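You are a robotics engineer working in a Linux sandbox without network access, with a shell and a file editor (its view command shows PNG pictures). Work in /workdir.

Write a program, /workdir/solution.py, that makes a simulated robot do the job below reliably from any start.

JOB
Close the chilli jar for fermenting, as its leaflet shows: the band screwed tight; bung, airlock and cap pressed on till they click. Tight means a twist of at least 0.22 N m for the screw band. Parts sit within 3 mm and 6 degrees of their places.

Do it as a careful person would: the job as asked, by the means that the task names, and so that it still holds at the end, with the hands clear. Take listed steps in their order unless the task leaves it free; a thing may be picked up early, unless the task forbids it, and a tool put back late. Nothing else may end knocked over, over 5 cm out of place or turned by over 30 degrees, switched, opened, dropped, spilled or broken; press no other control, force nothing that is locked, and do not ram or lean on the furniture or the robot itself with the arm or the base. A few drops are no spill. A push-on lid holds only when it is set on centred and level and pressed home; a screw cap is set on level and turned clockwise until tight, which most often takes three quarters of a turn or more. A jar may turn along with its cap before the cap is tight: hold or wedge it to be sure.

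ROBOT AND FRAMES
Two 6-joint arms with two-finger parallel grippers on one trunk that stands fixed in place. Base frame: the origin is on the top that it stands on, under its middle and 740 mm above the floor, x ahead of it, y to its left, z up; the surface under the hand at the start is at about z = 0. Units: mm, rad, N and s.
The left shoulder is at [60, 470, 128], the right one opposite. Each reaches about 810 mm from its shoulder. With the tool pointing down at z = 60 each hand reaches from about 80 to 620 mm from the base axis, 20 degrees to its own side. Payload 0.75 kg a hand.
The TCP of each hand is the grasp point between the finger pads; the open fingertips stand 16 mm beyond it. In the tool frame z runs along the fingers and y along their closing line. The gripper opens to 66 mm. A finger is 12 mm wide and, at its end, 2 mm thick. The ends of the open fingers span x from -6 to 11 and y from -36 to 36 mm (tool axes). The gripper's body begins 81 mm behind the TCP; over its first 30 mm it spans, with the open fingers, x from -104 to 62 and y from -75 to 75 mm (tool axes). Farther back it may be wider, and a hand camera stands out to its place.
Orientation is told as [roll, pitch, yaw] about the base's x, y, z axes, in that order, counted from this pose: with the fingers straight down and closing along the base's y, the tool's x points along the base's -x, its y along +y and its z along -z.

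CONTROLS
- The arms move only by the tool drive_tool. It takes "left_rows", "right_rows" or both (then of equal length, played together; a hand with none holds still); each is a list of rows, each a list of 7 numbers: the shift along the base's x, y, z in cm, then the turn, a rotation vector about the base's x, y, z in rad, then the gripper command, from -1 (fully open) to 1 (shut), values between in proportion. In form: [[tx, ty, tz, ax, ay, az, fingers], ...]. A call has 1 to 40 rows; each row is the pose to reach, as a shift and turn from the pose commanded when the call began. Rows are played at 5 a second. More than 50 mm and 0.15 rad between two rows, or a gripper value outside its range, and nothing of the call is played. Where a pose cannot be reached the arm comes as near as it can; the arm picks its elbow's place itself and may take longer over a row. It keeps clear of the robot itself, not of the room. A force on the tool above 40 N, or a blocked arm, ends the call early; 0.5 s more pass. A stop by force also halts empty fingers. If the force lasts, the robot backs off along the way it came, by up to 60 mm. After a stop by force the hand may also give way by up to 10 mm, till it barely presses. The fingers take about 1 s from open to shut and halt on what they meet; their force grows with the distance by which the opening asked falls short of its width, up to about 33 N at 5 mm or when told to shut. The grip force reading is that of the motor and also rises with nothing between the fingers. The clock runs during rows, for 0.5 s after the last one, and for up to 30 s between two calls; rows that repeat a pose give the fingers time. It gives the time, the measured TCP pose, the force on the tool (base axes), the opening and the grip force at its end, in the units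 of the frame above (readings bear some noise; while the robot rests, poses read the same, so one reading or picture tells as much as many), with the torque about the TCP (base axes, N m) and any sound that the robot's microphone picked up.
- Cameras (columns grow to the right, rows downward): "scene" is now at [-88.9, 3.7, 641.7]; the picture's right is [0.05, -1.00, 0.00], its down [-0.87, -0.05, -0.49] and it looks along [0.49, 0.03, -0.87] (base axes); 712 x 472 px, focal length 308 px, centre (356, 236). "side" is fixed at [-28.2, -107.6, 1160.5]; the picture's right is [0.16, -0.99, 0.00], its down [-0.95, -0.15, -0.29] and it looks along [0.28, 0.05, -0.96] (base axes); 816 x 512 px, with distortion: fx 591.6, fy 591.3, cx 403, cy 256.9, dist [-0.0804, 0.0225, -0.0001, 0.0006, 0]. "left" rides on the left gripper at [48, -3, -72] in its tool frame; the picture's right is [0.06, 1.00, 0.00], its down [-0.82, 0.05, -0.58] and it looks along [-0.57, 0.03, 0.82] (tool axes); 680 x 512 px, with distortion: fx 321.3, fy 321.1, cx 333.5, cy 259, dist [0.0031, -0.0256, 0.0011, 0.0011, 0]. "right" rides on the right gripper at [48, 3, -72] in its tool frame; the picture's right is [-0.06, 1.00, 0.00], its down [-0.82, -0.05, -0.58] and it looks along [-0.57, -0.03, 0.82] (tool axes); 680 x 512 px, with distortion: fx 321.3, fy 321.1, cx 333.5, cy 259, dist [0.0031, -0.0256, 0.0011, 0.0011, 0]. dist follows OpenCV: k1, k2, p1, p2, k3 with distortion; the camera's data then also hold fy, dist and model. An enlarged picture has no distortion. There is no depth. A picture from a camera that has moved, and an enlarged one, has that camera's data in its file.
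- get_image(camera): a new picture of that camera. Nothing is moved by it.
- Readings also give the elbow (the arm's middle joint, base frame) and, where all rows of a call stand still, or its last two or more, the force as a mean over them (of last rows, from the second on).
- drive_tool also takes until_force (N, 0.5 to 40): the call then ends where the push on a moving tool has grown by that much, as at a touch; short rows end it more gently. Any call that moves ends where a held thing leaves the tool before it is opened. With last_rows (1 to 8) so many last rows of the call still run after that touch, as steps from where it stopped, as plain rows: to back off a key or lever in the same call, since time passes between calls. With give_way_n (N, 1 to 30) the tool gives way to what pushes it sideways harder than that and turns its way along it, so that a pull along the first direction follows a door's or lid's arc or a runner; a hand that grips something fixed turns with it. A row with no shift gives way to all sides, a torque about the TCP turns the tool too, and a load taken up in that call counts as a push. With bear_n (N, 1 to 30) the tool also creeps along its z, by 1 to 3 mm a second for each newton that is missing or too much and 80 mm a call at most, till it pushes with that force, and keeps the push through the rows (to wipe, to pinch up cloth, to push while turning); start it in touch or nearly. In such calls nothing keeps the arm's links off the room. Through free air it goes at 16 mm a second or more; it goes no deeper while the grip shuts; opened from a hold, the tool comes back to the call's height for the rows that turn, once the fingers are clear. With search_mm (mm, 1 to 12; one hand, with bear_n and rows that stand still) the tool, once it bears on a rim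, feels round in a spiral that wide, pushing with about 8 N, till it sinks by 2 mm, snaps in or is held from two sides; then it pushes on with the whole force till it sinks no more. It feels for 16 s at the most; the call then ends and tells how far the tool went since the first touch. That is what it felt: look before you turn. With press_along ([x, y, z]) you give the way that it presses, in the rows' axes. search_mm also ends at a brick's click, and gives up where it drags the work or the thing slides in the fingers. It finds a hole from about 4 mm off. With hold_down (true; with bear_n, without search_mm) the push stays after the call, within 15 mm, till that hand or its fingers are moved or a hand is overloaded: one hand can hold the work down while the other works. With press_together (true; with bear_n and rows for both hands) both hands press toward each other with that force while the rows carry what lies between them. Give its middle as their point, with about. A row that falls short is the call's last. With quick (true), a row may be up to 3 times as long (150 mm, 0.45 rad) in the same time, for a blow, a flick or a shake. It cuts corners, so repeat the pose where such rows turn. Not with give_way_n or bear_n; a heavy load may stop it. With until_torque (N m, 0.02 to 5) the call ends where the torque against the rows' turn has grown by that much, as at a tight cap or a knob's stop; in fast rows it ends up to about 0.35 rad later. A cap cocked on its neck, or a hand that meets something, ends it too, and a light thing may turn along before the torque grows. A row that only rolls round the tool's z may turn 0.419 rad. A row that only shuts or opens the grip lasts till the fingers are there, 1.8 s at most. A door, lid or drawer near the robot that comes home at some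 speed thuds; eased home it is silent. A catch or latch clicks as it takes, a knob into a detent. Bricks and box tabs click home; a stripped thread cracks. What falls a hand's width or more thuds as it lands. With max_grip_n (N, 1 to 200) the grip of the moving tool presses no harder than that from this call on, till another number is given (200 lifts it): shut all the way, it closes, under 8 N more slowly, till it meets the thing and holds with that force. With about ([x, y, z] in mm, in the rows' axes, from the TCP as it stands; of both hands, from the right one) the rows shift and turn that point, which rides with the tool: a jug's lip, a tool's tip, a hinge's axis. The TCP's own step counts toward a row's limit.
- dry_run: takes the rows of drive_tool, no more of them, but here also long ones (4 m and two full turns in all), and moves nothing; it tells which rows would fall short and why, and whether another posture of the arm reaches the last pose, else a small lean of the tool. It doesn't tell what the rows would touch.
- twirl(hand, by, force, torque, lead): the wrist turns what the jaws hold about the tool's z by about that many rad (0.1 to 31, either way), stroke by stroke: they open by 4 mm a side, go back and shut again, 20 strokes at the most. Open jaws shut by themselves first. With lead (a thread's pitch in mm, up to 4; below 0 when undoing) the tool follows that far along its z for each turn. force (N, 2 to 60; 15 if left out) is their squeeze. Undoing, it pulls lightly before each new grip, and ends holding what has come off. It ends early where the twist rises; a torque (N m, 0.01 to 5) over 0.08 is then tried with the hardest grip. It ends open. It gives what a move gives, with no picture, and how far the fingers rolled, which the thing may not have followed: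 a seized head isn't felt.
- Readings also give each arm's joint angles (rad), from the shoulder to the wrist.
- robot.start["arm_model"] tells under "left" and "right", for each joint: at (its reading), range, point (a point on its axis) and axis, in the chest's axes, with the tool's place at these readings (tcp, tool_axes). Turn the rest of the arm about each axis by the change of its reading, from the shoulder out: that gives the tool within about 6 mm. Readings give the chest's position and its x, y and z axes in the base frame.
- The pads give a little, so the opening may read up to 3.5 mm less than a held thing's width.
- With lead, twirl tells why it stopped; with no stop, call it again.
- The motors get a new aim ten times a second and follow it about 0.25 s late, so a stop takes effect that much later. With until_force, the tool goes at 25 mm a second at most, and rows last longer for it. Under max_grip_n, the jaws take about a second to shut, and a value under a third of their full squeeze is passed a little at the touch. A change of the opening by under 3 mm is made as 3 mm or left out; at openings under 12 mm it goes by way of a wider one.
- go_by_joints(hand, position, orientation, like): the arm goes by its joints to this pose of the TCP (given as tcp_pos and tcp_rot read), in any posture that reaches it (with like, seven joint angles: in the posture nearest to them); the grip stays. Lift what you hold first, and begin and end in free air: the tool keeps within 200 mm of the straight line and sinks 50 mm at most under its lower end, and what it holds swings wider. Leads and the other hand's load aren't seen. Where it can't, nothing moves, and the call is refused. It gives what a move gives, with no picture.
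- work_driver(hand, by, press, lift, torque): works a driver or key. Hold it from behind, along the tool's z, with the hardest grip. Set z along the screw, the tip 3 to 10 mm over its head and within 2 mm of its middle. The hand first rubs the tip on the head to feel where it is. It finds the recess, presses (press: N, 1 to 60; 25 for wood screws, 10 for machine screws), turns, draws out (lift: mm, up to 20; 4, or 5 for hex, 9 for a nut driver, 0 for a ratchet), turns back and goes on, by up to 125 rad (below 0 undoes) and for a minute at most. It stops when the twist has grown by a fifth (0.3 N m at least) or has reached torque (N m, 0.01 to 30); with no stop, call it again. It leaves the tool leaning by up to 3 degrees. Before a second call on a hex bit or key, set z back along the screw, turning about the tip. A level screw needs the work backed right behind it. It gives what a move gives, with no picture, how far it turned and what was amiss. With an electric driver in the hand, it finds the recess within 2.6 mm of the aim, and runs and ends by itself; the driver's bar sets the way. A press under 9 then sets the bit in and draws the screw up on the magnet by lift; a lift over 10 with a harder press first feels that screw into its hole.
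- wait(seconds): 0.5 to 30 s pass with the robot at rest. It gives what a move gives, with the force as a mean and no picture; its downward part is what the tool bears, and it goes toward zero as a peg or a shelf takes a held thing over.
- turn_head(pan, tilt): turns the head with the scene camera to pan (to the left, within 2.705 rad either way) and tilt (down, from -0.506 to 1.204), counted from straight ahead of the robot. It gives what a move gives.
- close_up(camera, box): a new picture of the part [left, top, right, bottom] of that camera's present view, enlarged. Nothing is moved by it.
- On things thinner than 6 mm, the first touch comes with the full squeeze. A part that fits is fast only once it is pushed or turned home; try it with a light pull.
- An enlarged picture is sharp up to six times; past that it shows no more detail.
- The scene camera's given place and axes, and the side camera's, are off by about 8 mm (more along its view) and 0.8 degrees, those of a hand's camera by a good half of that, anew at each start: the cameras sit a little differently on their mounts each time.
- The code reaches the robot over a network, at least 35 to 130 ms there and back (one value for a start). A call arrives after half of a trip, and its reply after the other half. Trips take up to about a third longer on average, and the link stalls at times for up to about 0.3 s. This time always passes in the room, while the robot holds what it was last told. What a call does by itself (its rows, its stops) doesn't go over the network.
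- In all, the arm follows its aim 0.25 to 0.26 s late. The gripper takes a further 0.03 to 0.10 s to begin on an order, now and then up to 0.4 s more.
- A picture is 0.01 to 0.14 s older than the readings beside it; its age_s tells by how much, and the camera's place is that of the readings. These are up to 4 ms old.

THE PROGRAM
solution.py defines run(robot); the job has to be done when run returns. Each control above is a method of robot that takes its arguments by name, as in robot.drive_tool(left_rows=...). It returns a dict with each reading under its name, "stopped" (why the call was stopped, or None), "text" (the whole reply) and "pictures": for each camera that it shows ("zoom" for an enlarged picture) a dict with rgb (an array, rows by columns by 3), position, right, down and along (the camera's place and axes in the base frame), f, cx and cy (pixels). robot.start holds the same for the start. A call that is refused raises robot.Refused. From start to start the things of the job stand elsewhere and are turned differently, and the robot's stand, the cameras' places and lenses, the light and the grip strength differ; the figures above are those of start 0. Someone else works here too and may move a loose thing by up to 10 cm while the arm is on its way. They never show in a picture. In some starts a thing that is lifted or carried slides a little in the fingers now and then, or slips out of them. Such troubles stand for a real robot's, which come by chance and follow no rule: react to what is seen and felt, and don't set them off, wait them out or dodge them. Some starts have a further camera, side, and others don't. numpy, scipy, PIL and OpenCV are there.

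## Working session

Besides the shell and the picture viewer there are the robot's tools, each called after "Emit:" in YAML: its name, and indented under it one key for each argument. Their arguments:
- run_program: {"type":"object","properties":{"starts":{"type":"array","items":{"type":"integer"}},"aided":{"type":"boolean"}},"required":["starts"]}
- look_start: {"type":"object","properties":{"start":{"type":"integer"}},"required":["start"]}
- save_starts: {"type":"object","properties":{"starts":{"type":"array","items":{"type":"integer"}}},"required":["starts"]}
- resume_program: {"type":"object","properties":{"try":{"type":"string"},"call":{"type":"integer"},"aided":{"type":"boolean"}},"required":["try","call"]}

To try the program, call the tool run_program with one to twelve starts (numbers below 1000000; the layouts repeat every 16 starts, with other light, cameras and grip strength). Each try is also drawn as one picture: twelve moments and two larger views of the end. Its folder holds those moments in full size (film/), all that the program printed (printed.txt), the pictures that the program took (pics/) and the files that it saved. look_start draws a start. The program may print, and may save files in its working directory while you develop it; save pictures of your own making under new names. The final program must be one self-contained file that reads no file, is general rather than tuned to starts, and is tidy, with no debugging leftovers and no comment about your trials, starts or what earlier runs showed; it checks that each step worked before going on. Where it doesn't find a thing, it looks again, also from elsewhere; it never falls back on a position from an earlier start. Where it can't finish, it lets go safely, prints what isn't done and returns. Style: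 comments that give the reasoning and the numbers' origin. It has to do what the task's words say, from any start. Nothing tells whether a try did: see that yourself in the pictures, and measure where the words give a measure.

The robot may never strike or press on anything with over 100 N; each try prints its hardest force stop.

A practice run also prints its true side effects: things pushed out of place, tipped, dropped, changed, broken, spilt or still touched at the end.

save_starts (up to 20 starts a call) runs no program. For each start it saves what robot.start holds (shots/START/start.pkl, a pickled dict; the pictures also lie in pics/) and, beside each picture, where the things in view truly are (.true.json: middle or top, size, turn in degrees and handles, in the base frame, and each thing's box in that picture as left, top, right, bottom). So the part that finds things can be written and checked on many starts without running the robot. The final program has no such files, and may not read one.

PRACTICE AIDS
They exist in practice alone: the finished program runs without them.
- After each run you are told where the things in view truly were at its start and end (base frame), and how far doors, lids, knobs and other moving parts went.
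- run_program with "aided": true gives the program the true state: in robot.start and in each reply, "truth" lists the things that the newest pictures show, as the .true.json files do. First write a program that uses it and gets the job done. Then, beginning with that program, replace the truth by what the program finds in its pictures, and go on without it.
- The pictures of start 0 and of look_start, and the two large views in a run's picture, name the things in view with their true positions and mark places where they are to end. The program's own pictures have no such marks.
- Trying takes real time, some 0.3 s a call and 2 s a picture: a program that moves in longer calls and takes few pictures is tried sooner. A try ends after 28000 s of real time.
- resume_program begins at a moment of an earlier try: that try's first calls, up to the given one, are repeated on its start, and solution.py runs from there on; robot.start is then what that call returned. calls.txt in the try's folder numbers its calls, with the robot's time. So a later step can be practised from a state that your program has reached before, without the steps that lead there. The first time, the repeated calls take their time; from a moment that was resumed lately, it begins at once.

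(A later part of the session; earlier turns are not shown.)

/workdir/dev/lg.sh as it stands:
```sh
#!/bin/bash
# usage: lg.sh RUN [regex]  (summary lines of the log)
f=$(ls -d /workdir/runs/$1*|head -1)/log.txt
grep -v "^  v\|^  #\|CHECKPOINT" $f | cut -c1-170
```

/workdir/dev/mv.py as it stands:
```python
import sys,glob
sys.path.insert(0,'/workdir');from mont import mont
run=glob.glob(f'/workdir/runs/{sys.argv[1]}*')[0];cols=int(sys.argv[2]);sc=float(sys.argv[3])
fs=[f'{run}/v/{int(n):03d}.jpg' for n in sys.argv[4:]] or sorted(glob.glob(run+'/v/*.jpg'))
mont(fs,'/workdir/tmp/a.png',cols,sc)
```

```bash
cd /workdir && cat dev/hooks.py build.py; ls runs/027_start0 runs/027_start0/v | head -60; dev/lg.sh 027 | head -40
```

```text
# ================= dev hooks
import os,re,json,pickle,time,traceback,io
from PIL import Image
np.set_printoptions(precision=2,suppress=True,linewidth=220)
START=int(re.search(r'start(\d+)',os.getcwd()).group(1)) if 'start' in os.getcwd() else 0
LOG=open('log.txt','w',buffering=1)
def log(*a):print(*a,file=LOG)
class Spy:
    def __init__(s,r,n=0):s._r=r;s.start=r.start;s.Refused=r.Refused;s.n=n;s.t=r.start['time'];s.last=r.start
    def __getattr__(s,k):
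        f=getattr(s._r,k)
        def g(**kw):
            r=f(**kw);s.n+=1;s.t=r.get('time',s.t)
            if 'time' in r:s.last=r
            if k in('drive_tool','twirl','wait'):
                h='left' if 'left_rows' in kw or kw.get('hand')=='left' else 'right'
                rows=kw.get(h+'_rows',[[0]*7]);o={a:b for a,b in kw.items() if 'rows' not in a or a=='last_rows'}
                extra=[l for l in r['text'].split('\n') if 'allow a turn' not in l and not re.match(r'(time|left_|right_|chest|head|left joints|right joints)',l.strip())]
                log(f'  #{s.n} t{s.t:.0f} {h[0]} n{len(rows)}',np.array(rows[-1][:3])*10,o or '','p',r[h+'_tcp_pos'],'F',r[h+'_wrist_force'],'T',r[h+'_torque'],'w',r[h+'_grip_width'],r[h+'_grasp_force'],*extra,*[f'{a}={b}' for a,b in r.items() if not re.match('time|left|right|chest|head|text|pictures|stopped',a)])
            return r
        return g
_vi=View.__init__
SPY=[None];VIEWS=[]
def _init(self,picture,camera,stance):
    _vi(self,picture,camera,stance);self.n=SPY[0].n if SPY[0] else 0;self.drawn=[];self.picture=picture
    if stance is not None:flush();VIEWS.append(self)
View.__init__=_init
def flush():
    while VIEWS:
        v=VIEWS.pop();im=v.rgb.copy()
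        for px,col in v.drawn:
            for p in px:cv2.circle(im,tuple(np.round(p*8).astype(int)),5,col,-1,cv2.LINE_AA,3)
        cv2.drawContours(im,cv2.findContours(v.blocked,cv2.RETR_LIST,cv2.CHAIN_APPROX_SIMPLE)[0],-1,(0,160,255),1)
        cv2.putText(im,str(v.n),(5,22),0,.8,(255,0,255),2)
        os.makedirs('v',exist_ok=True);Image.fromarray(im).save(f'v/{v.n:03d}.jpg',quality=88)
        d=dict(camera=v.camera,stance=v.stance,pose=v.pose,blocked=np.packbits(v.blocked),solids=[(nm_(s),T) for s,T in v.solids],fits=getattr(v,'fits',[]))
        pickle.dump(d,open(f'v/{v.n:03d}.pkl','wb'))
NAMES={id(s):n for n,s in SHAPES.items()}
def nm_(s):return 'jar' if isinstance(s,Stack) else 'fill' if s is FILLING else NAMES.get(id(s),'fingers')
_fit=fit
def fit(view,shape,guess,sigma,*a,**k):
    f=_fit(view,shape,guess,sigma,*a,**k);nm=nm_(shape)
    if f.pose is not None:
        if f.support>.2:view.drawn.append((outline(view,shape,f.pose)[1][::2],(0,255,0)))
        view.fits=getattr(view,'fits',[])+[(nm,tuple(f))]
        log(f'  v{view.n} {nm} sup {f.support:.2f} sh {f.share:.2f} at',f.pose[:3,3].round(1),'ax',np.degrees(f.pose[:3,2]).round(1),'d',(f.pose-guess)[:3,3].round(1))
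    else:log(f'  v{view.n} {nm} nofit')
    return f
class _P(pickle.Pickler):
    def persistent_id(s,o):
        if isinstance(o,Spy):return ('robot',)
        if isinstance(o,Stack):return ('stack',[(NAMES[id(a)],float(b)) for a,b in o.layers[1:]])
        if isinstance(o,Lathe):return ('shape',NAMES[id(o)])
        if isinstance(o,type) and o.__name__ in('Job','Bench','Arm','Thing','Survey','Chain','Grasp','Part','Fit'):return ('cls',o.__name__)
class _U(pickle.Unpickler):
    def persistent_load(s,p):return SPY[0] if p[0]=='robot' else SHAPES[p[1]] if p[0]=='shape' else Stack([(SHAPES[a],b) for a,b in p[1]]) if p[0]=='stack' else globals()[p[1]]
def save(name,job,**more):
    _P(open(f'ck_{name}.pkl','wb')).dump((SPY[0].n,SPY[0].start,job,more));log('CHECKPOINT',name,'call',SPY[0].n)
def restore(robot,path):
    SPY[0]=Spy(robot);n,start,job,more=_U(open('/workdir/runs/'+path,'rb')).load();SPY[0].n=n;SPY[0].start=start
    for t in job.bench.things.values():t.part=PARTS.get(t.name)
    for t in job.bench.things.values():vars(t).setdefault('fast',False)
    vars(job).setdefault('twists',[]);job.bench.restack();JOB[0]=job
    return job,more
def truth0():
    t=json.load(open(f'/workdir/shots/{START%16}/pics/000_scene.true.json'));return {x['name']:x for x in next(v for v in t.values() if isinstance(v,list))}
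LONG={'jar':'chilli jar','weight':'stoneware weight','seal':'rubber seal','insert':'lid insert','band':'screw band','bung':'rubber bung','airlock':'airlock','float':'airlock float','cap':'airlock cap'}

_tr=Trouble.__init__
def _ti(self,*a):Exception.__init__(self,*a);log('TROUBLE',*a)
Trouble.__init__=_ti
def state(job):
    for t in job.bench.things.values():log('   ',t.name,None if t.pose is None else (t.pose[:3,3].round(1),t.pose[:3,2].round(2)),t.level,t.sure,t.proud,t.home)

JOB=[None];STEP=[0]
def _wrap(cls,name,before=None,after=None):
    f=getattr(cls,name)
    def g(self,*a,**k):
        if before:before(self,*a,**k)
        r=f(self,*a,**k)
        if after:after(self,r,*a,**k)
        return r
    setattr(cls,name,g)
def _step(job,th):
    JOB[0]=job;save('%03d'%SPY[0].n,job);log('STEP',th.name,'t',SPY[0].t,'cpu',round(time.process_time()))
_wrap(Job,'next_step',_step)
_wrap(Job,'look_round',None,lambda j,r:state(j))
_wrap(Job,'pick',lambda j,t,g:log('PICK',t.name,g.arm.side,'cost',round(g.cost,1),'lean',round(np.degrees(angle(g.hold[:3,2],-Z))),'at',t.pose[:3,3].round(),t.pose[:3,2].round(2),'q',j.survey.joints(g.arm.side,g.tool)))
_wrap(Job,'set_on',lambda j,a,T:log('SETON',a.held.name,'q',j.survey.joints(a.side,T)))
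_wrap(Job,'put_down',lambda j,a,T,R:log('PUTDOWN',a.held.name,R[:3,3].round(),R[:3,2].round(2)))
_wrap(Job,'find',lambda j,t:log('FIND',t.name,t.former),lambda j,r,t:log('FOUND',t.name,t.pose[:3,3].round(),t.pose[:3,2].round(2),t.level))
_wrap(Job,'see_hold',lambda j,a,v:setattr(a,'h0',a.hold),lambda j,r,a,v:log('HOLD',a.held.name,'d',(a.hold-a.h0)[:3,3].round(1),'tilt',round(np.degrees(angle(a.hold[:3,2],a.h0[:3,2])),1),'w',a.width))
_wrap(Job,'aim',None,lambda j,r,a:log('AIM',r.round(1),'mark',j.bench.jar.pose[:3,3].round(1)))
_wrap(Arm,'lower',None,lambda a,r,T,*b:log('LOWER',(a.tool-T)[:3,3].round(1)))
_lk=likeness
def likeness(view,shape,colour,T):
    r=_lk(view,shape,colour,T);log(f'  v{view.n} {nm_(shape)} like {r:.2f}');return r
_run=run
def run(robot):
    try:
        if RESUME:
            job,more=restore(robot,RESUME)
            try:
                for name in PARTS:
                    if not job.bench.things[name].home:job.put_on(job.bench.things[name])
                    if name==UPTO:break
            except Trouble as t:print('not done',name,t)
            job.withdraw()
        else:
            SPY[0]=Spy(robot);_run(SPY[0])
    except Exception:traceback.print_exc();log(traceback.format_exc())
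    flush();log('END',SPY[0].t,'cpu',round(time.process_time()))
    import collections;print(dict(collections.Counter(l.strip()[8:] for l in open('log.txt') if l.startswith('TROUBLE'))))
import glob,sys
src=''.join(open(f).read() for f in sorted(glob.glob('/workdir/src/[a-z]_*.py')))
open('/workdir/dev/main.py','w').write(src.rstrip()+'\n')
a=sys.argv[1:]
if a and a[0]=='final':open('/workdir/solution.py','w').write(src.rstrip()+'\n')
elif a:
    res=None if a[0]=='dev' else '%s/ck_%03d.pkl'%(glob.glob('/workdir/runs/%s*'%a[0])[0].split('/')[-1],int(a[1]))
    open('/workdir/solution.py','w').write(src+open('/workdir/dev/hooks.py').read()+'\nRESUME=%r;UPTO=%r\n'%(res,a[2] if len(a)>2 else None))
runs/027_start0:
calls.txt
ck_358.pkl
ck_378.pkl
ck_381.pkl
ck_406.pkl
ck_425.pkl
ck_441.pkl
ck_444.pkl
ck_461.pkl
ck_464.pkl
ck_470.pkl
ck_476.pkl
ck_482.pkl
ck_488.pkl
ck_494.pkl
ck_500.pkl
ck_506.pkl
ck_512.pkl
ck_518.pkl
ck_524.pkl
ck_530.pkl
ck_536.pkl
ck_542.pkl
ck_548.pkl
ck_554.pkl
ck_560.pkl
ck_566.pkl
film
film.png
log.txt
pics
printed.txt
solution.py
v

runs/027_start0/v:
362.jpg
362.pkl
381.jpg
381.pkl
385.jpg
385.pkl
387.jpg
387.pkl
389.jpg
389.pkl
410.jpg
410.pkl
412.jpg
412.pkl
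414.jpg
414.pkl
429.jpg
429.pkl
444.jpg
444.pkl
448.jpg
448.pkl
450.jpg
STEP bung t 563.0 cpu 1
CHECK bung [-0.06  0.02  1.48] 0.4649379325404943 1.2473472945093533 0.7719695746605655
LOWER [ 0.7 -1.1  2.3]
press 8 1.135171260633399
press 12 1.1486796229370668
press 16 0.9494516824707944
press 20 -0.2567443515100365
STEP bung t 596.3 cpu 2
CHECK bung [-0.02 -0.    0.24] 0.44502321980496334 0 0.7755935167595633
STEP airlock t 599.3 cpu 3
PICK airlock left cost 5.3 lean 60 at [ 225. -112.   16.] [-0.77  0.64  0.  ] q [ 1.47  0.63  1.41 -0.54  0.75  1.11]
LOWER [0.1 0.2 0.5]
STEP airlock t 626.9 cpu 4
SETON airlock q [0.5  0.01 2.15 1.08 1.29 1.06]
HOLD airlock d [-0.5  0.4  0.9] tilt 0.6 w 30.7
AIM [242.8 164.4 130. ] mark [243.4 165.4  -0. ]
HOLD airlock d [ 0. -0. -0.] tilt 0.0 w 30.7
AIM [242.4 164.6 129.8] mark [243.4 165.4  -0. ]
LOWER [-0.  -0.8  2.4]
STEP airlock t 657.0 cpu 6
CHECK airlock [-0.58  0.11  3.47] 0.4389549588226944 2.39139398296399 0.45044648291919515
LOWER [-0.3 -0.7  2.2]
press 8 1.0043191350154643
press 12 -0.037656709325290194
STEP airlock t 684.0 cpu 7
CHECK airlock [-0.6   0.43  1.87] 0.4624713888880344 0 0.4214984658618261
STEP float t 686.6 cpu 8
PICK float left cost 1.9 lean 0 at [290.  -2.   0.] [0. 0. 1.] q [ 1.13  0.69  1.14 -0.02  1.29  1.14]
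LOWER [ 0.3  1.4 -0.8]
STEP float t 709.6 cpu 10
SETON float q [ 1.04  0.01  1.72 -0.02  1.39  0.01]
HOLD float d [ 0.5  0.1 -2. ] tilt 0.6 w 19.2
TROUBLE the jar is not where it was
STEP float t 714.4 cpu 11
FIND jar [243.51 165.96  -0.  ]
FOUND jar [243. 165.  -0.] [0. 0. 1.] 0.0
SETON float q [ 1.05  0.01  1.72 -0.03  1.39  0.02]
HOLD float d [ 0.1 -0.  -0.2] tilt 0.0 w 19.2
TROUBLE the jar is not where it was
STEP float t 725.8 cpu 14
```

```bash
cd /workdir && grep -n -A14 "^SETON float" runs/027_start0/log.txt | head -50 | cut -c1-200; python3 dev/mv.py 027 3 0.7 429 444 461 463 464 470; ls runs/027_start0/v | grep jpg | tr '\n' ' '
```

```text
178:SETON float q [ 1.04  0.01  1.72 -0.02  1.39  0.01]
179-  #462 t713 l n14 [-32.57 123.06 187.43]  p [265.6, 112.0, 274.0] F [5.0, -11.5, 5.2] T [-0.02, -0.09, 0.1] w 19.2 9.6
180-  #463 t714 l n4 [-10.12  31.33  -2.28]  p [254.7, 143.5, 274.2] F [4.1, -9.2, 4.6] T [0.08, 0.09, 0.06] w 19.2 9.7
181-  v464 float sup 0.63 sh 0.70 at [251.  150.6 229.4] ax [ 0.3  0.7 57.3] d [-0.8  0.5  1.7]
182-HOLD float d [ 0.5  0.1 -2. ] tilt 0.6 w 19.2
183-  v464 jar sup 0.45 sh 1.00 at [243.9 165.1  -2.7] ax [-0.1 -0.3 57.3] d [-0.   0.6 -3.6]
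184-  v464 cap sup 0.68 sh 1.00 at [201.2  40.7   1.2] ax [-0.2  0.7 57.3] d [-0.6 -0.2  0.9]
185-  v464 jar like 0.00
186-TROUBLE the jar is not where it was
187-CHECKPOINT 464 call 464
188-STEP float t 714.4 cpu 11
189-FIND jar [243.51 165.96  -0.  ]
190-  #465 t718 l n10 [ 72.05 256.56  35.98]  p [329.1, 401.7, 313.9] F [5.5, -1.4, 4.0] T [0.02, -0.13, -0.02] w 19.2 9.7
191-  #466 t719 l n5 [-24.03  68.83   4.12]  p [306.5, 469.4, 320.5] F [5.6, -1.4, 4.3] T [-0.05, -0.11, -0.07] w 19.2 9.5
192-  v467 jar sup 0.55 sh 1.00 at [244.5 165.7  -2.6] ax [ 0.2  0.  57.3] d [  4.7   2.6 -10.9]
--
201:SETON float q [ 1.05  0.01  1.72 -0.03  1.39  0.02]
202-  #468 t724 l n10 [  -0.35 -263.74  -34.56]  p [300.4, 211.2, 282.0] F [-5.1, 6.2, -5.0] T [0.01, 0.1, 0.06] w 19.2 9.9
203-  #469 t726 l n5 [-45.56 -69.4  -11.38]  p [255.8, 141.5, 270.5] F [-4.2, 7.6, -6.1] T [0.04, 0.06, -0.05] w 19.2 9.5
204-  v470 float sup 0.63 sh 0.70 at [252.4 149.4 226.3] ax [ 0.   0.  57.3] d [-0.1 -0.2  0.2]
205-HOLD float d [ 0.1 -0.  -0.2] tilt 0.0 w 19.2
206-  v470 jar sup 0.44 sh 1.00 at [243.7 165.9  -2.6] ax [-0.  -0.6 57.3] d [ 0.7  1.1 -2.6]
207-  v470 cap sup 0.67 sh 1.00 at [201.   40.7   1.3] ax [-0.6  0.8 57.3] d [-0.8 -0.1  1.1]
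208-  v470 jar like 0.00
209-TROUBLE the jar is not where it was
210-CHECKPOINT 470 call 470
211-STEP float t 725.8 cpu 14
212-FIND jar [243.21 165.06   0.  ]
213-  #471 t729 l n10 [ 71.72 263.18  40.9 ]  p [332.4, 399.5, 312.9] F [5.9, -1.6, 4.5] T [0.03, -0.09, -0.06] w 19.2 10.3
214-  #472 t731 l n5 [-27.42  70.97   5.01]  p [304.8, 473.2, 319.7] F [6.8, -0.6, 4.8] T [0.04, -0.07, 0.09] w 19.2 9.7
215-  v473 jar sup 0.56 sh 1.00 at [244.5 165.7  -2.5] ax [ 0.2  0.  57.3] d [  4.1   2.5 -11.2]
--
224:SETON float q [ 1.05  0.01  1.72 -0.03  1.39  0.02]
225-  #474 t735 l n10 [   1.87 -267.1   -33.99]  p [304.1, 207.8, 282.9] F [-6.4, 6.3, -5.9] T [-0.02, 0.07, 0.02] w 19.2 9.8
226-  #475 t737 l n5 [-49.25 -66.06 -12.47]  p [254.8, 142.5, 270.2] F [-3.6, 6.0, -3.4] T [0.13, -0.02, 0.0] w 19.2 10.1
227-  v476 float sup 0.66 sh 0.71 at [251.6 150.4 225.6] ax [-0.   0.2 57.3] d [-0.1 -0.   0.1]
228-HOLD float d [ 0.1  0.  -0.1] tilt 0.0 w 19.2
229-  v476 jar sup 0.44 sh 1.00 at [243.9 165.6  -2.6] ax [-0.  -0.4 57.3] d [ 0.1  0.5 -2.8]
230-  v476 cap sup 0.68 sh 1.00 at [201.3  40.8   1.5] ax [-0.4  0.9 57.3] d [-0.5 -0.   1.3]
231-  v476 jar like 0.00
232-TROUBLE the jar is not where it was
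233-CHECKPOINT 476 call 476
234-STEP float t 736.9 cpu 16
235-FIND jar [243.18 165.08   0.  ]
236-  #477 t740 l n10 [ 72.27 262.02  41.3 ]  p [329.9, 400.5, 314.6] F [6.8, -2.8, 4.9] T [-0.02, -0.12, 0.0] w 19.2 9.8
237-  #478 t742 l n5 [-24.88  69.94   3.32]  p [302.8, 472.0, 317.8] F [5.0, -1.6, 5.8] T [0.07, 0.05, 0.06] w 19.2 10.0
238-  v479 jar sup 0.56 sh 1.00 at [244.4 165.7  -2.3] ax [ 0.2  0.  57.3] d [  4.    2.5 -11. ]
--
245:SETON float q [ 1.05  0.01  1.72 -0.03  1.39  0.02]
246-  #480 t747 l n10 [   3.3  -265.34  -32.33]  p [303.3, 209.6, 281.3] F [-5.6, 6.2, -5.1] T [0.01, 0.1, 0.01] w 19.2 9.6
362.jpg 381.jpg 385.jpg 387.jpg 389.jpg 410.jpg 412.jpg 414.jpg 429.jpg 444.jpg 448.jpg 450.jpg 452.jpg 464.jpg 467.jpg 470.jpg 473.jpg 476.jpg 479.jpg 482.jpg 485.jpg 488.jpg 491.jpg 494.jpg 497.jpg 500.jpg 503.jpg 506.jpg 509.jpg 512.jpg 515.jpg 518.jpg 521.jpg 524.jpg 527.jpg 530.jpg 533.jpg 536.jpg 539.jpg 542.jpg 545.jpg 548.jpg 551.jpg 554.jpg 557.jpg 560.jpg 563.jpg 566.jpg 569.jpg 572.jpg Traceback (most recent call last):
  File "/workdir/dev/mv.py", line 5, in <module>
    mont(fs,'/workdir/tmp/a.png',cols,sc)
    ~~~~^^^^^^^^^^^^^^^^^^^^^^^^^^^^^^^^^
  File "/workdir/mont.py", line 4, in mont
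    ims=[Image.open(f).convert('RGB') if isinstance(f,str) else f for f in files]
         ~~~~~~~~~~^^^
    fp = builtins.open(filename, "rb")
FileNotFoundError: [Errno 2] No such file or directory: '/workdir/runs/027_start0/v/461.jpg'
```

```bash
cd /workdir && cat src/f_room.py src/d_survey.py
```

```text
# ---------------------------------------------------------------- keeping clear of things

def hand_balls(width):
    """The hand as balls (x, y, z, radius) in the tool frame; the body's size is the robot's own figure."""
    balls = []
    for back in (0, 6, 12, 20, 30, 42, 54, 66, 80):
        corners = finger_section(width, back)
        corners = np.vstack([corners, (corners + np.roll(corners, 1, 0)) / 2])
        balls += [[*corner * [1, side, 1], back / 20] for corner in corners for side in (-1, 1)]
    for x, y in itertools.product(np.linspace(-92, 50, 8), np.linspace(-63, 63, 7)):
        balls.append([x, y, -93, 18])
    balls += [[48, 0, -80, 22], [-85, 0, -125, 35], [40, 0, -125, 35], [-35, 0, -125, 45], [0, 0, -160, 45]]
    return np.array(balls)


def arm_balls(arm, q, width, load):
    """Centres and radii of the balls of the hand, its load and the forearm at these joint angles."""
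    elbow, wrist, T = arm.chain.links(q, arm.survey.flaws[arm.side][6:])
    balls = np.vstack([hand_balls(width), load])
    forearm = wrist[..., None, :] + np.linspace(0, 1, 7)[:, None] * (elbow - wrist)[..., None, :]
    return np.concatenate([apply(T, balls[:, :3]), forearm], -2), np.r_[balls[:, 3], np.full(7, 40.0)]


class Room:
    """Upright posts (x, y, radius, top) that stand for everything on the table."""

    # The robot's own mast, leaning back from its foot.
    MAST = [(10, 0, 58, 20), (5, 0, 28, 80), (-15, 0, 28, 180), (-40, 0, 28, 300), (-70, 0, 30, 700)]

    def __init__(self, posts, far, sides, overhead):
        self.posts, self.far, self.sides = self.MAST + posts, far, sides
        self.overhead = overhead  # a hand above this height passes over the jar, wherever that stands

    def gap(self, centres, radii):
        """The least gap between any of these balls and the room, over the last axis."""
        x, y, z = np.moveaxis(centres, -1, 0)
        # Beyond the parts stand things that were not surveyed: leaflets ahead, other work at the sides.
        gaps = [np.maximum(self.far - x, z - 290), np.maximum(np.minimum(y - self.sides[0], self.sides[1] - y), z - 100)]
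        gaps.append(np.where(radii > 2, z - 4, 6 * z + 3))  # only a fingertip may come right down to the table
        least = np.min(gaps, 0)
        for px, py, radius, top in self.posts:
            out, up = np.hypot(x - px, y - py) - radius, z - top
            least = np.minimum(least, np.where((out > 0) & (up > 0), np.hypot(out, up), np.maximum(out, up)))
        return (least - radii).min(-1)

    def clearance(self, arm, q, width, load=np.zeros((0, 4))):
        """The least gap of the arm at these joint angles, to the room and to its own stand."""
        centres, radii = arm_balls(arm, q, width, load)
        own_stand = norm(centres[..., :-7, :2] - arm.chain.shoulder[:2], axis=-1) - radii[:-7] - 60
        return np.minimum(self.gap(centres, radii), own_stand.min(-1))

    def raised(self, arm, q, higher=0, ahead=0):
        """Joint angles with the same tool axes, but the whole hand overhead, and drawn in where the arm is too short."""
        _, wrist, T = arm.chain.links(q)
        centres, radii = arm_balls(arm, q, arm.width, arm.load)
        to = wrist - arm.chain.shoulder + [ahead, 0, max(self.overhead + higher - (centres[:, 2] - radii).min(), 0)]
        to[:2] *= min(1, np.sqrt(max(585 ** 2 - to[2] ** 2, 1)) / norm(to[:2]))
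        return arm.chain.solve(shifted(T, arm.chain.shoulder + to - wrist))

    def route(self, arm, goal):
        """The corners of a way to these joint angles: up, over and down."""
        ends = self.clearance(arm, np.array([arm.q, goal]), arm.width, arm.load)
        best = (-np.inf, None)
        for ahead, higher in itertools.product((0, 50, -50, 110), range(0, 200, 30)):
            corners = [self.raised(arm, arm.q, higher, ahead), self.raised(arm, goal, higher, ahead), goal]
            path = arm.spaced([arm.q, *corners], 12)
            # The margin is 20 mm, but for the first and last steps, which start from the ends' own gaps.
            steps = np.arange(len(path))
            need = np.minimum(20, np.minimum(ends[0] - 2 + steps, ends[1] - 2 + steps[::-1]))
            slack = (self.clearance(arm, path, arm.width, arm.load) - need).min()
            if arm.chain.spare(path).min() > -0.3 and slack > best[0]:
                best = (slack, corners)
            if best[0] >= 0:
                break
        if best[0] < -12:
            raise Trouble('there is no clear way for the %s arm' % arm.side)
        return best[1]


# ---------------------------------------------------------------- self-calibration

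class Survey:
    """Where the hands and cameras truly are, worked out from everything that they have seen.

    The readings are some mm and degrees off, but smoothly and repeatably so. Each upright part
    is a landmark of known height, and all sightings of all landmarks are adjusted together.
    """

    # Doubt before any sighting. A camera's mount: shift, then turn, as the robot's data give them.
    HAND_MOUNT, HEAD_MOUNT = [2.5, 2.5, 4.5] + [0.008] * 3, [7, 7, 12] + [0.014] * 3
    ARM = [0.03] * 6 + [0.03, 0.04, 0.06, 0.06] + [2] * 3 + [1.5] * 2

    def __init__(self, chains, mounts):
        self.chains, self.mounts = chains, mounts
        self.doubt = {'scene': self.HEAD_MOUNT, **{side: self.HAND_MOUNT + self.ARM for side in chains}}
        self.flaws = {camera: np.zeros(len(doubt)) for camera, doubt in self.doubt.items()}
        self.sightings = {camera: [] for camera in self.doubt}
        self.fingers = {side: [] for side in chains}
        self.marks, self.priors = [], []
        self.ends = np.cumsum([0] + [len(doubt) for doubt in self.doubt.values()])
        self.adjust(1)

    def tool(self, side, q):
        return self.chains[side].tool(q, self.flaws[side][6:])

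    def joints(self, side, T):
        """The joint readings at which the tool truly has the pose T."""
        chain = self.chains[side]
        q = chain.solve(T)
        for _ in range(4):
            q = chain.solve(T @ inv(self.tool(side, q)) @ chain.tool(q))
        return q

    def camera(self, camera, stance, flaws=None):
        flaws = self.flaws[camera] if flaws is None else flaws
        if camera != 'scene':
            stance = self.chains[camera].tool(stance, flaws[6:]) @ self.mounts[camera]
        return stance @ pose(rot(flaws[3:6]), flaws[:3])

    def new_mark(self, origin, doubt):
        """A landmark within this doubt of the origin in x and y, and within 0.3 mm of its level."""
        self.marks.append(np.array(origin, float))
        self.priors.append([origin, [doubt, doubt, 0.3]])
        self.adjust(1)
        return len(self.marks) - 1

    def add(self, view, mark, found, radius):
        """Note a sighting; its doubt is widened by what the shapes and the arm's model leave out."""
        seen = inv(view.pose) @ found.pose
        sight = seen[:3, 3] @ seen[:3, :3]
        doubt = inv(found.sureness) + np.diag([0.2 ** 2 + (0.001 * norm(sight)) ** 2] * 3 + [0.008 ** 2] * 2)
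        doubt[:3, :3] += np.outer(sight, sight) * (0.004 + 0.25 * norm(sight) / view.f / radius) ** 2
        self.sightings[view.camera].append((view.stance, mark, seen, inv(np.linalg.cholesky(doubt))))

    def add_fingers(self, view, found):
        doubt = inv(found.sureness) + np.diag([0.25 ** 2] * 3 + [0.008 ** 2] * 3)
        self.fingers[view.camera].append((inv(view.pose) @ found.pose, inv(np.linalg.cholesky(doubt))))

    def misfits(self, camera, flaws, marks):
        """Each sighting's misfit in units of its doubt, padded to six numbers."""
        rows = []
        if self.sightings[camera]:
            stance, mark, seen, whiten = map(np.array, zip(*self.sightings[camera]))
            T = self.camera(camera, stance, flaws) @ seen
            off = np.einsum('nij,ni->nj', T[:, :3, :3], marks[mark] - T[:, :3, 3])
            off = np.c_[off, -T[:, 2, 1], T[:, 2, 0]]
            rows.append(np.c_[np.einsum('nij,nj->ni', whiten, off), np.zeros(len(off))])
        for seen, whiten in self.fingers.get(camera, []):
            off = inv(self.mounts[camera] @ pose(rot(flaws[3:6]), flaws[:3]) @ seen)
            rows.append([whiten @ np.r_[off[:3, 3], rotvec(off[:3, :3])]])
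        return np.vstack(rows) if rows else np.zeros((0, 6))

    def adjust(self, rounds=3):
        """Gauss-Newton steps; a sighting that disagrees with the rest loses its weight."""
        ends, priors = self.ends, np.reshape(self.priors, (-1, 2, 3))
        stiffness = np.concatenate([*self.doubt.values(), priors[:, 1].ravel()]) ** -2.0
        for _ in range(rounds):
            marks = np.array(self.marks).reshape(-1, 3)
            off = np.concatenate([*self.flaws.values(), (marks - priors[:, 0]).ravel()])
            normal, push = np.diag(stiffness), -stiffness * off
            for first, (camera, flaws) in zip(ends, self.flaws.items()):
                misfit = self.misfits(camera, flaws, marks)
                if not len(misfit):
                    continue
                slopes = np.zeros(misfit.shape + off.shape)
                for k, step in enumerate(np.eye(len(flaws)) * 1e-5):
                    slopes[..., first + k] = (self.misfits(camera, flaws + step, marks) - misfit) / 1e-5
                mark = np.array([sighting[1] for sighting in self.sightings[camera]], int)
                for k, step in enumerate((X, Y, Z)):
                    change = self.misfits(camera, flaws, marks + step) - misfit
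                    slopes[np.arange(len(mark)), :, ends[-1] + 3 * mark + k] = change[:len(mark)]
                weight = 1 / np.sqrt(1 + (misfit ** 2).sum(1) / 12)
                slopes = (slopes * weight[:, None, None]).reshape(-1, len(off))
                normal += slopes.T @ slopes
                push -= slopes.T @ (misfit * weight[:, None]).ravel()
            step = np.linalg.solve(normal, push)
            for first, flaws in zip(ends, self.flaws.values()):
                flaws += step[first:first + len(flaws)]
            self.marks = list(marks + step[ends[-1]:].reshape(-1, 3))
        self.covariance = inv(normal)

    def scatter(self, view, point, mark=None):
        """The standard deviation, in mm, of where this point (or landmark) will show in the view."""
        flaws, first = self.flaws[view.camera], self.ends[list(self.flaws).index(view.camera)]
        slopes = np.zeros((3, len(self.covariance)))
        local = inv(view.pose) @ np.r_[point, 1]
        base = self.camera(view.camera, view.stance) @ local
        for k, step in enumerate(np.eye(len(flaws)) * 1e-5):
            slopes[:, first + k] = (self.camera(view.camera, view.stance, flaws + step) @ local - base)[:3] / 1e-5
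        if mark is not None:
            slopes[:, self.ends[-1] + 3 * mark:][:, :3] = -np.eye(3)
        return np.sqrt(np.linalg.eigvalsh(slopes @ self.covariance @ slopes.T)[-1])
```

```bash
cd /workdir && python3 dev/mv.py 027 3 0.75 429 444 452 464 467 470
```

```text
(no output)
```

View /workdir/tmp/a.png

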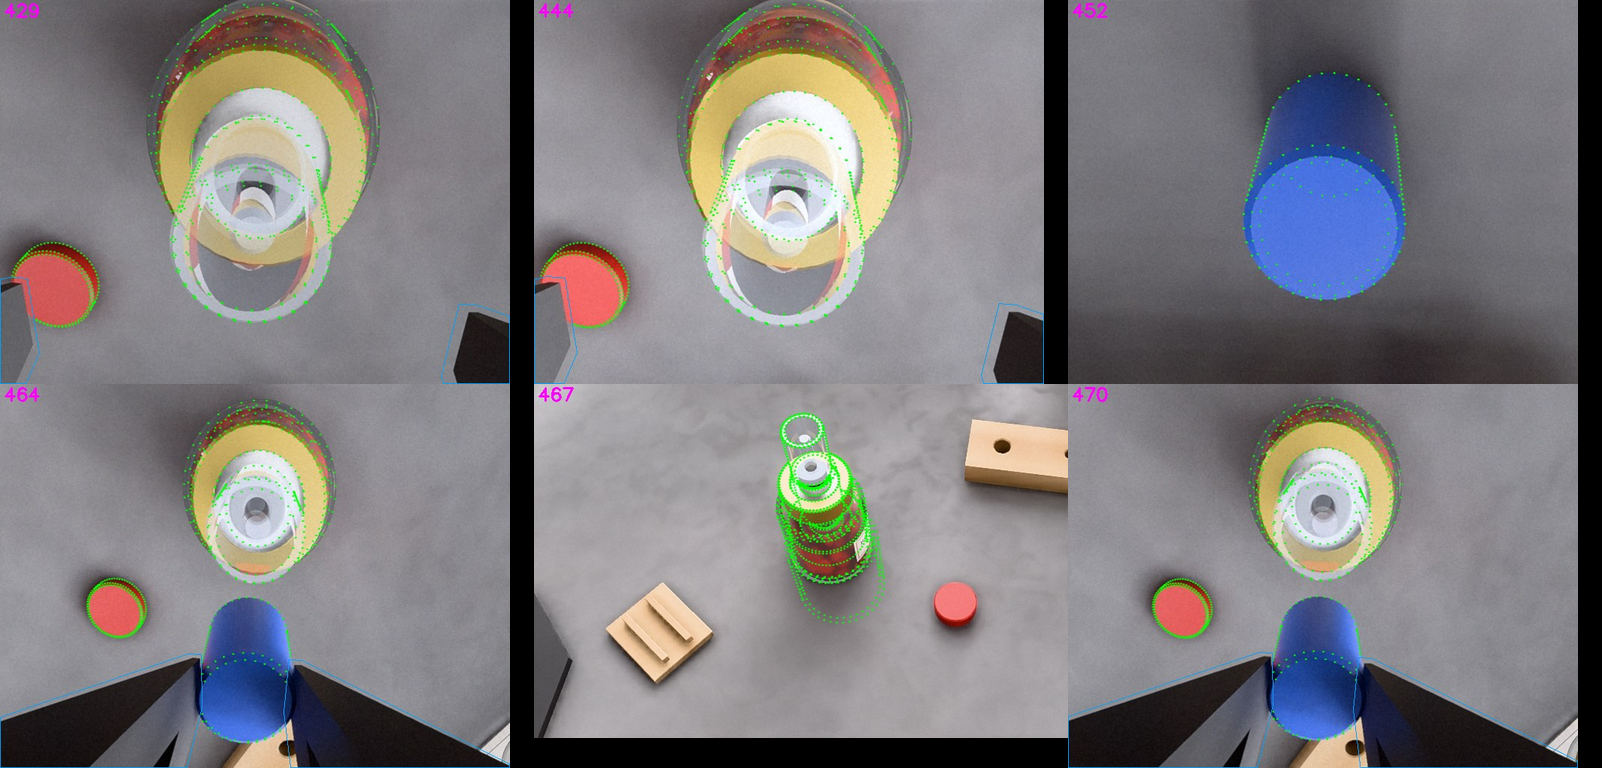

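```bash
cd /workdir && cp -r src old/src_ctx5 && cat ed.py && grep -n "colour" src/*.py dev/hooks.py | cut -c1-190 && cat src/a_geom.py | head -60
```

```text
def sub(f,a,b,n=1):
    s=open('/workdir/src/'+f).read()
    assert s.count(a)>=1,(f,a)
    open('/workdir/src/'+f,'w').write(s.replace(a,b) if n==0 else s.replace(a,b,n))
def between(f,a,b,new):
    s=open('/workdir/src/'+f).read();i=s.index(a);j=s.index(b,i)
    open('/workdir/src/'+f,'w').write(s[:i]+new+s[j:])
src/b_shapes.py:20:        # Points spread through the solid: from any side they show in the part's own colour.
src/c_vision.py:56:        """The colour step across each edge sample, at offsets of -half .. half pixels."""
src/c_vision.py:74:    def tint(self, colour):
src/c_vision.py:75:        """How well each pixel has this colour (0 .. 1), judged against the grey mat around it."""
src/c_vision.py:94:        return self.tints[colour]
src/c_vision.py:96:    def tint_at(self, colour, points):
src/c_vision.py:98:        return self.tint(colour)[row, column]
src/c_vision.py:229:def blobs(view, shape, colour, area):
src/c_vision.py:230:    """The places in the area (a mask on the grid) where a part-sized patch of the colour stands out most."""
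src/c_vision.py:231:    plan = from_above(view, view.tint(colour), max(shape.height * 0.4, 10))
src/c_vision.py:237:    for _ in range(9 if colour in ('black', 'white') else 5):  # shadows are black, too, and glare is white
src/c_vision.py:254:def likeness(view, shape, colour, T):
src/c_vision.py:255:    """How well the picture bears out the part at this pose: its edges' directions, and its colour."""
src/c_vision.py:261:    # The colour has to end at the outline: it is compared with a hem 4 mm outside.
src/c_vision.py:267:    tint = view.tint_at(colour, inside).mean() - np.average(view.tint(colour)[row, column], weights=length)
src/c_vision.py:271:def search(view, shape, colour, area, slopes):
src/c_vision.py:274:    for spot in blobs(view, shape, colour, area):
src/c_vision.py:282:                    yield likeness(view, shape, colour, found.pose), found
src/g_bench.py:29:        self.name, self.shape, self.colour, self.part = name, SHAPES[name], COLOURS[name], PARTS.get(name)
src/g_bench.py:114:        def seen(colour, height):
src/g_bench.py:115:            return np.max([from_above(view, view.tint(colour), height) for view in views], 0)
src/g_bench.py:239:            self.recognise(views, thing, plainly=thing.colour == 'white')
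src/g_bench.py:241:            if thing.colour == 'white' and thing.pose is None:
src/g_bench.py:248:            return (likeness(view, thing.shape, thing.colour, found.pose) if found.share else 0), found.pose
src/g_bench.py:261:        alike = [other for other in self.standing(*self.fitted()) if other.colour == thing.colour]
src/g_bench.py:267:                for score, found in search(self.furnish(view), thing.shape, thing.colour, area, slopes):
src/h_hands.py:142:        if not found or likeness(view, thing.shape, thing.colour, found.pose) < 0.12:
src/i_job.py:138:        log('CHECK', thing.name, off, np.degrees(angle(T[:3, 2], Z)), thing.proud, likeness(view, thing.shape, thing.colour, T))
dev/hooks.py:97:def likeness(view,shape,colour,T):
dev/hooks.py:98:    r=_lk(view,shape,colour,T);log(f'  v{view.n} {nm_(shape)} like {r:.2f}');return r
"""Close the chilli jar for fermenting, in the order of its leaflet.

Lengths are in mm, angles in rad, forces in N. A pose is a 4 x 4 matrix in the base frame.
"""
import itertools
from collections import namedtuple

import cv2
import numpy as np
from numpy.linalg import inv, norm
from scipy.spatial.transform import Rotation

X, Y, Z = np.eye(3)
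DOWNWARD = np.diag([-1.0, 1.0, -1.0])  # the tool's axes at roll = pitch = yaw = 0


class Trouble(Exception):
    """A step did not come out as it should."""


# ---------------------------------------------------------------- poses

def unit(v):
    return np.asarray(v, float) / (norm(v, axis=-1, keepdims=True) + 1e-12)


def rot(vector):
    return Rotation.from_rotvec(np.reshape(vector, (-1, 3))).as_matrix().reshape(np.shape(vector) + (3,))


def rotvec(matrix):
    return Rotation.from_matrix(matrix).as_rotvec()


def pose(axes=np.eye(3), origin=np.zeros(3)):
    T = np.zeros(np.broadcast_shapes(np.shape(axes)[:-2], np.shape(origin)[:-1]) + (4, 4))
    T[..., :3, :3], T[..., :3, 3], T[..., 3, 3] = axes, origin, 1
    return T


def shifted(T, shift):
    return pose(T[..., :3, :3], T[..., :3, 3] + shift)


def turned(T, vector, pivot):
    R = rot(vector)
    return pose(R, pivot - R @ pivot) @ T


def apply(T, points):
    return points @ np.swapaxes(T[..., :3, :3], -1, -2) + T[..., None, :3, 3]


def swing(a, b):
    """The rotation vector of the shortest turn from direction a to direction b."""
    axis = np.cross(a, b)
    return unit(axis) * np.arctan2(norm(axis), a @ b)


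def angle(a, b):
```

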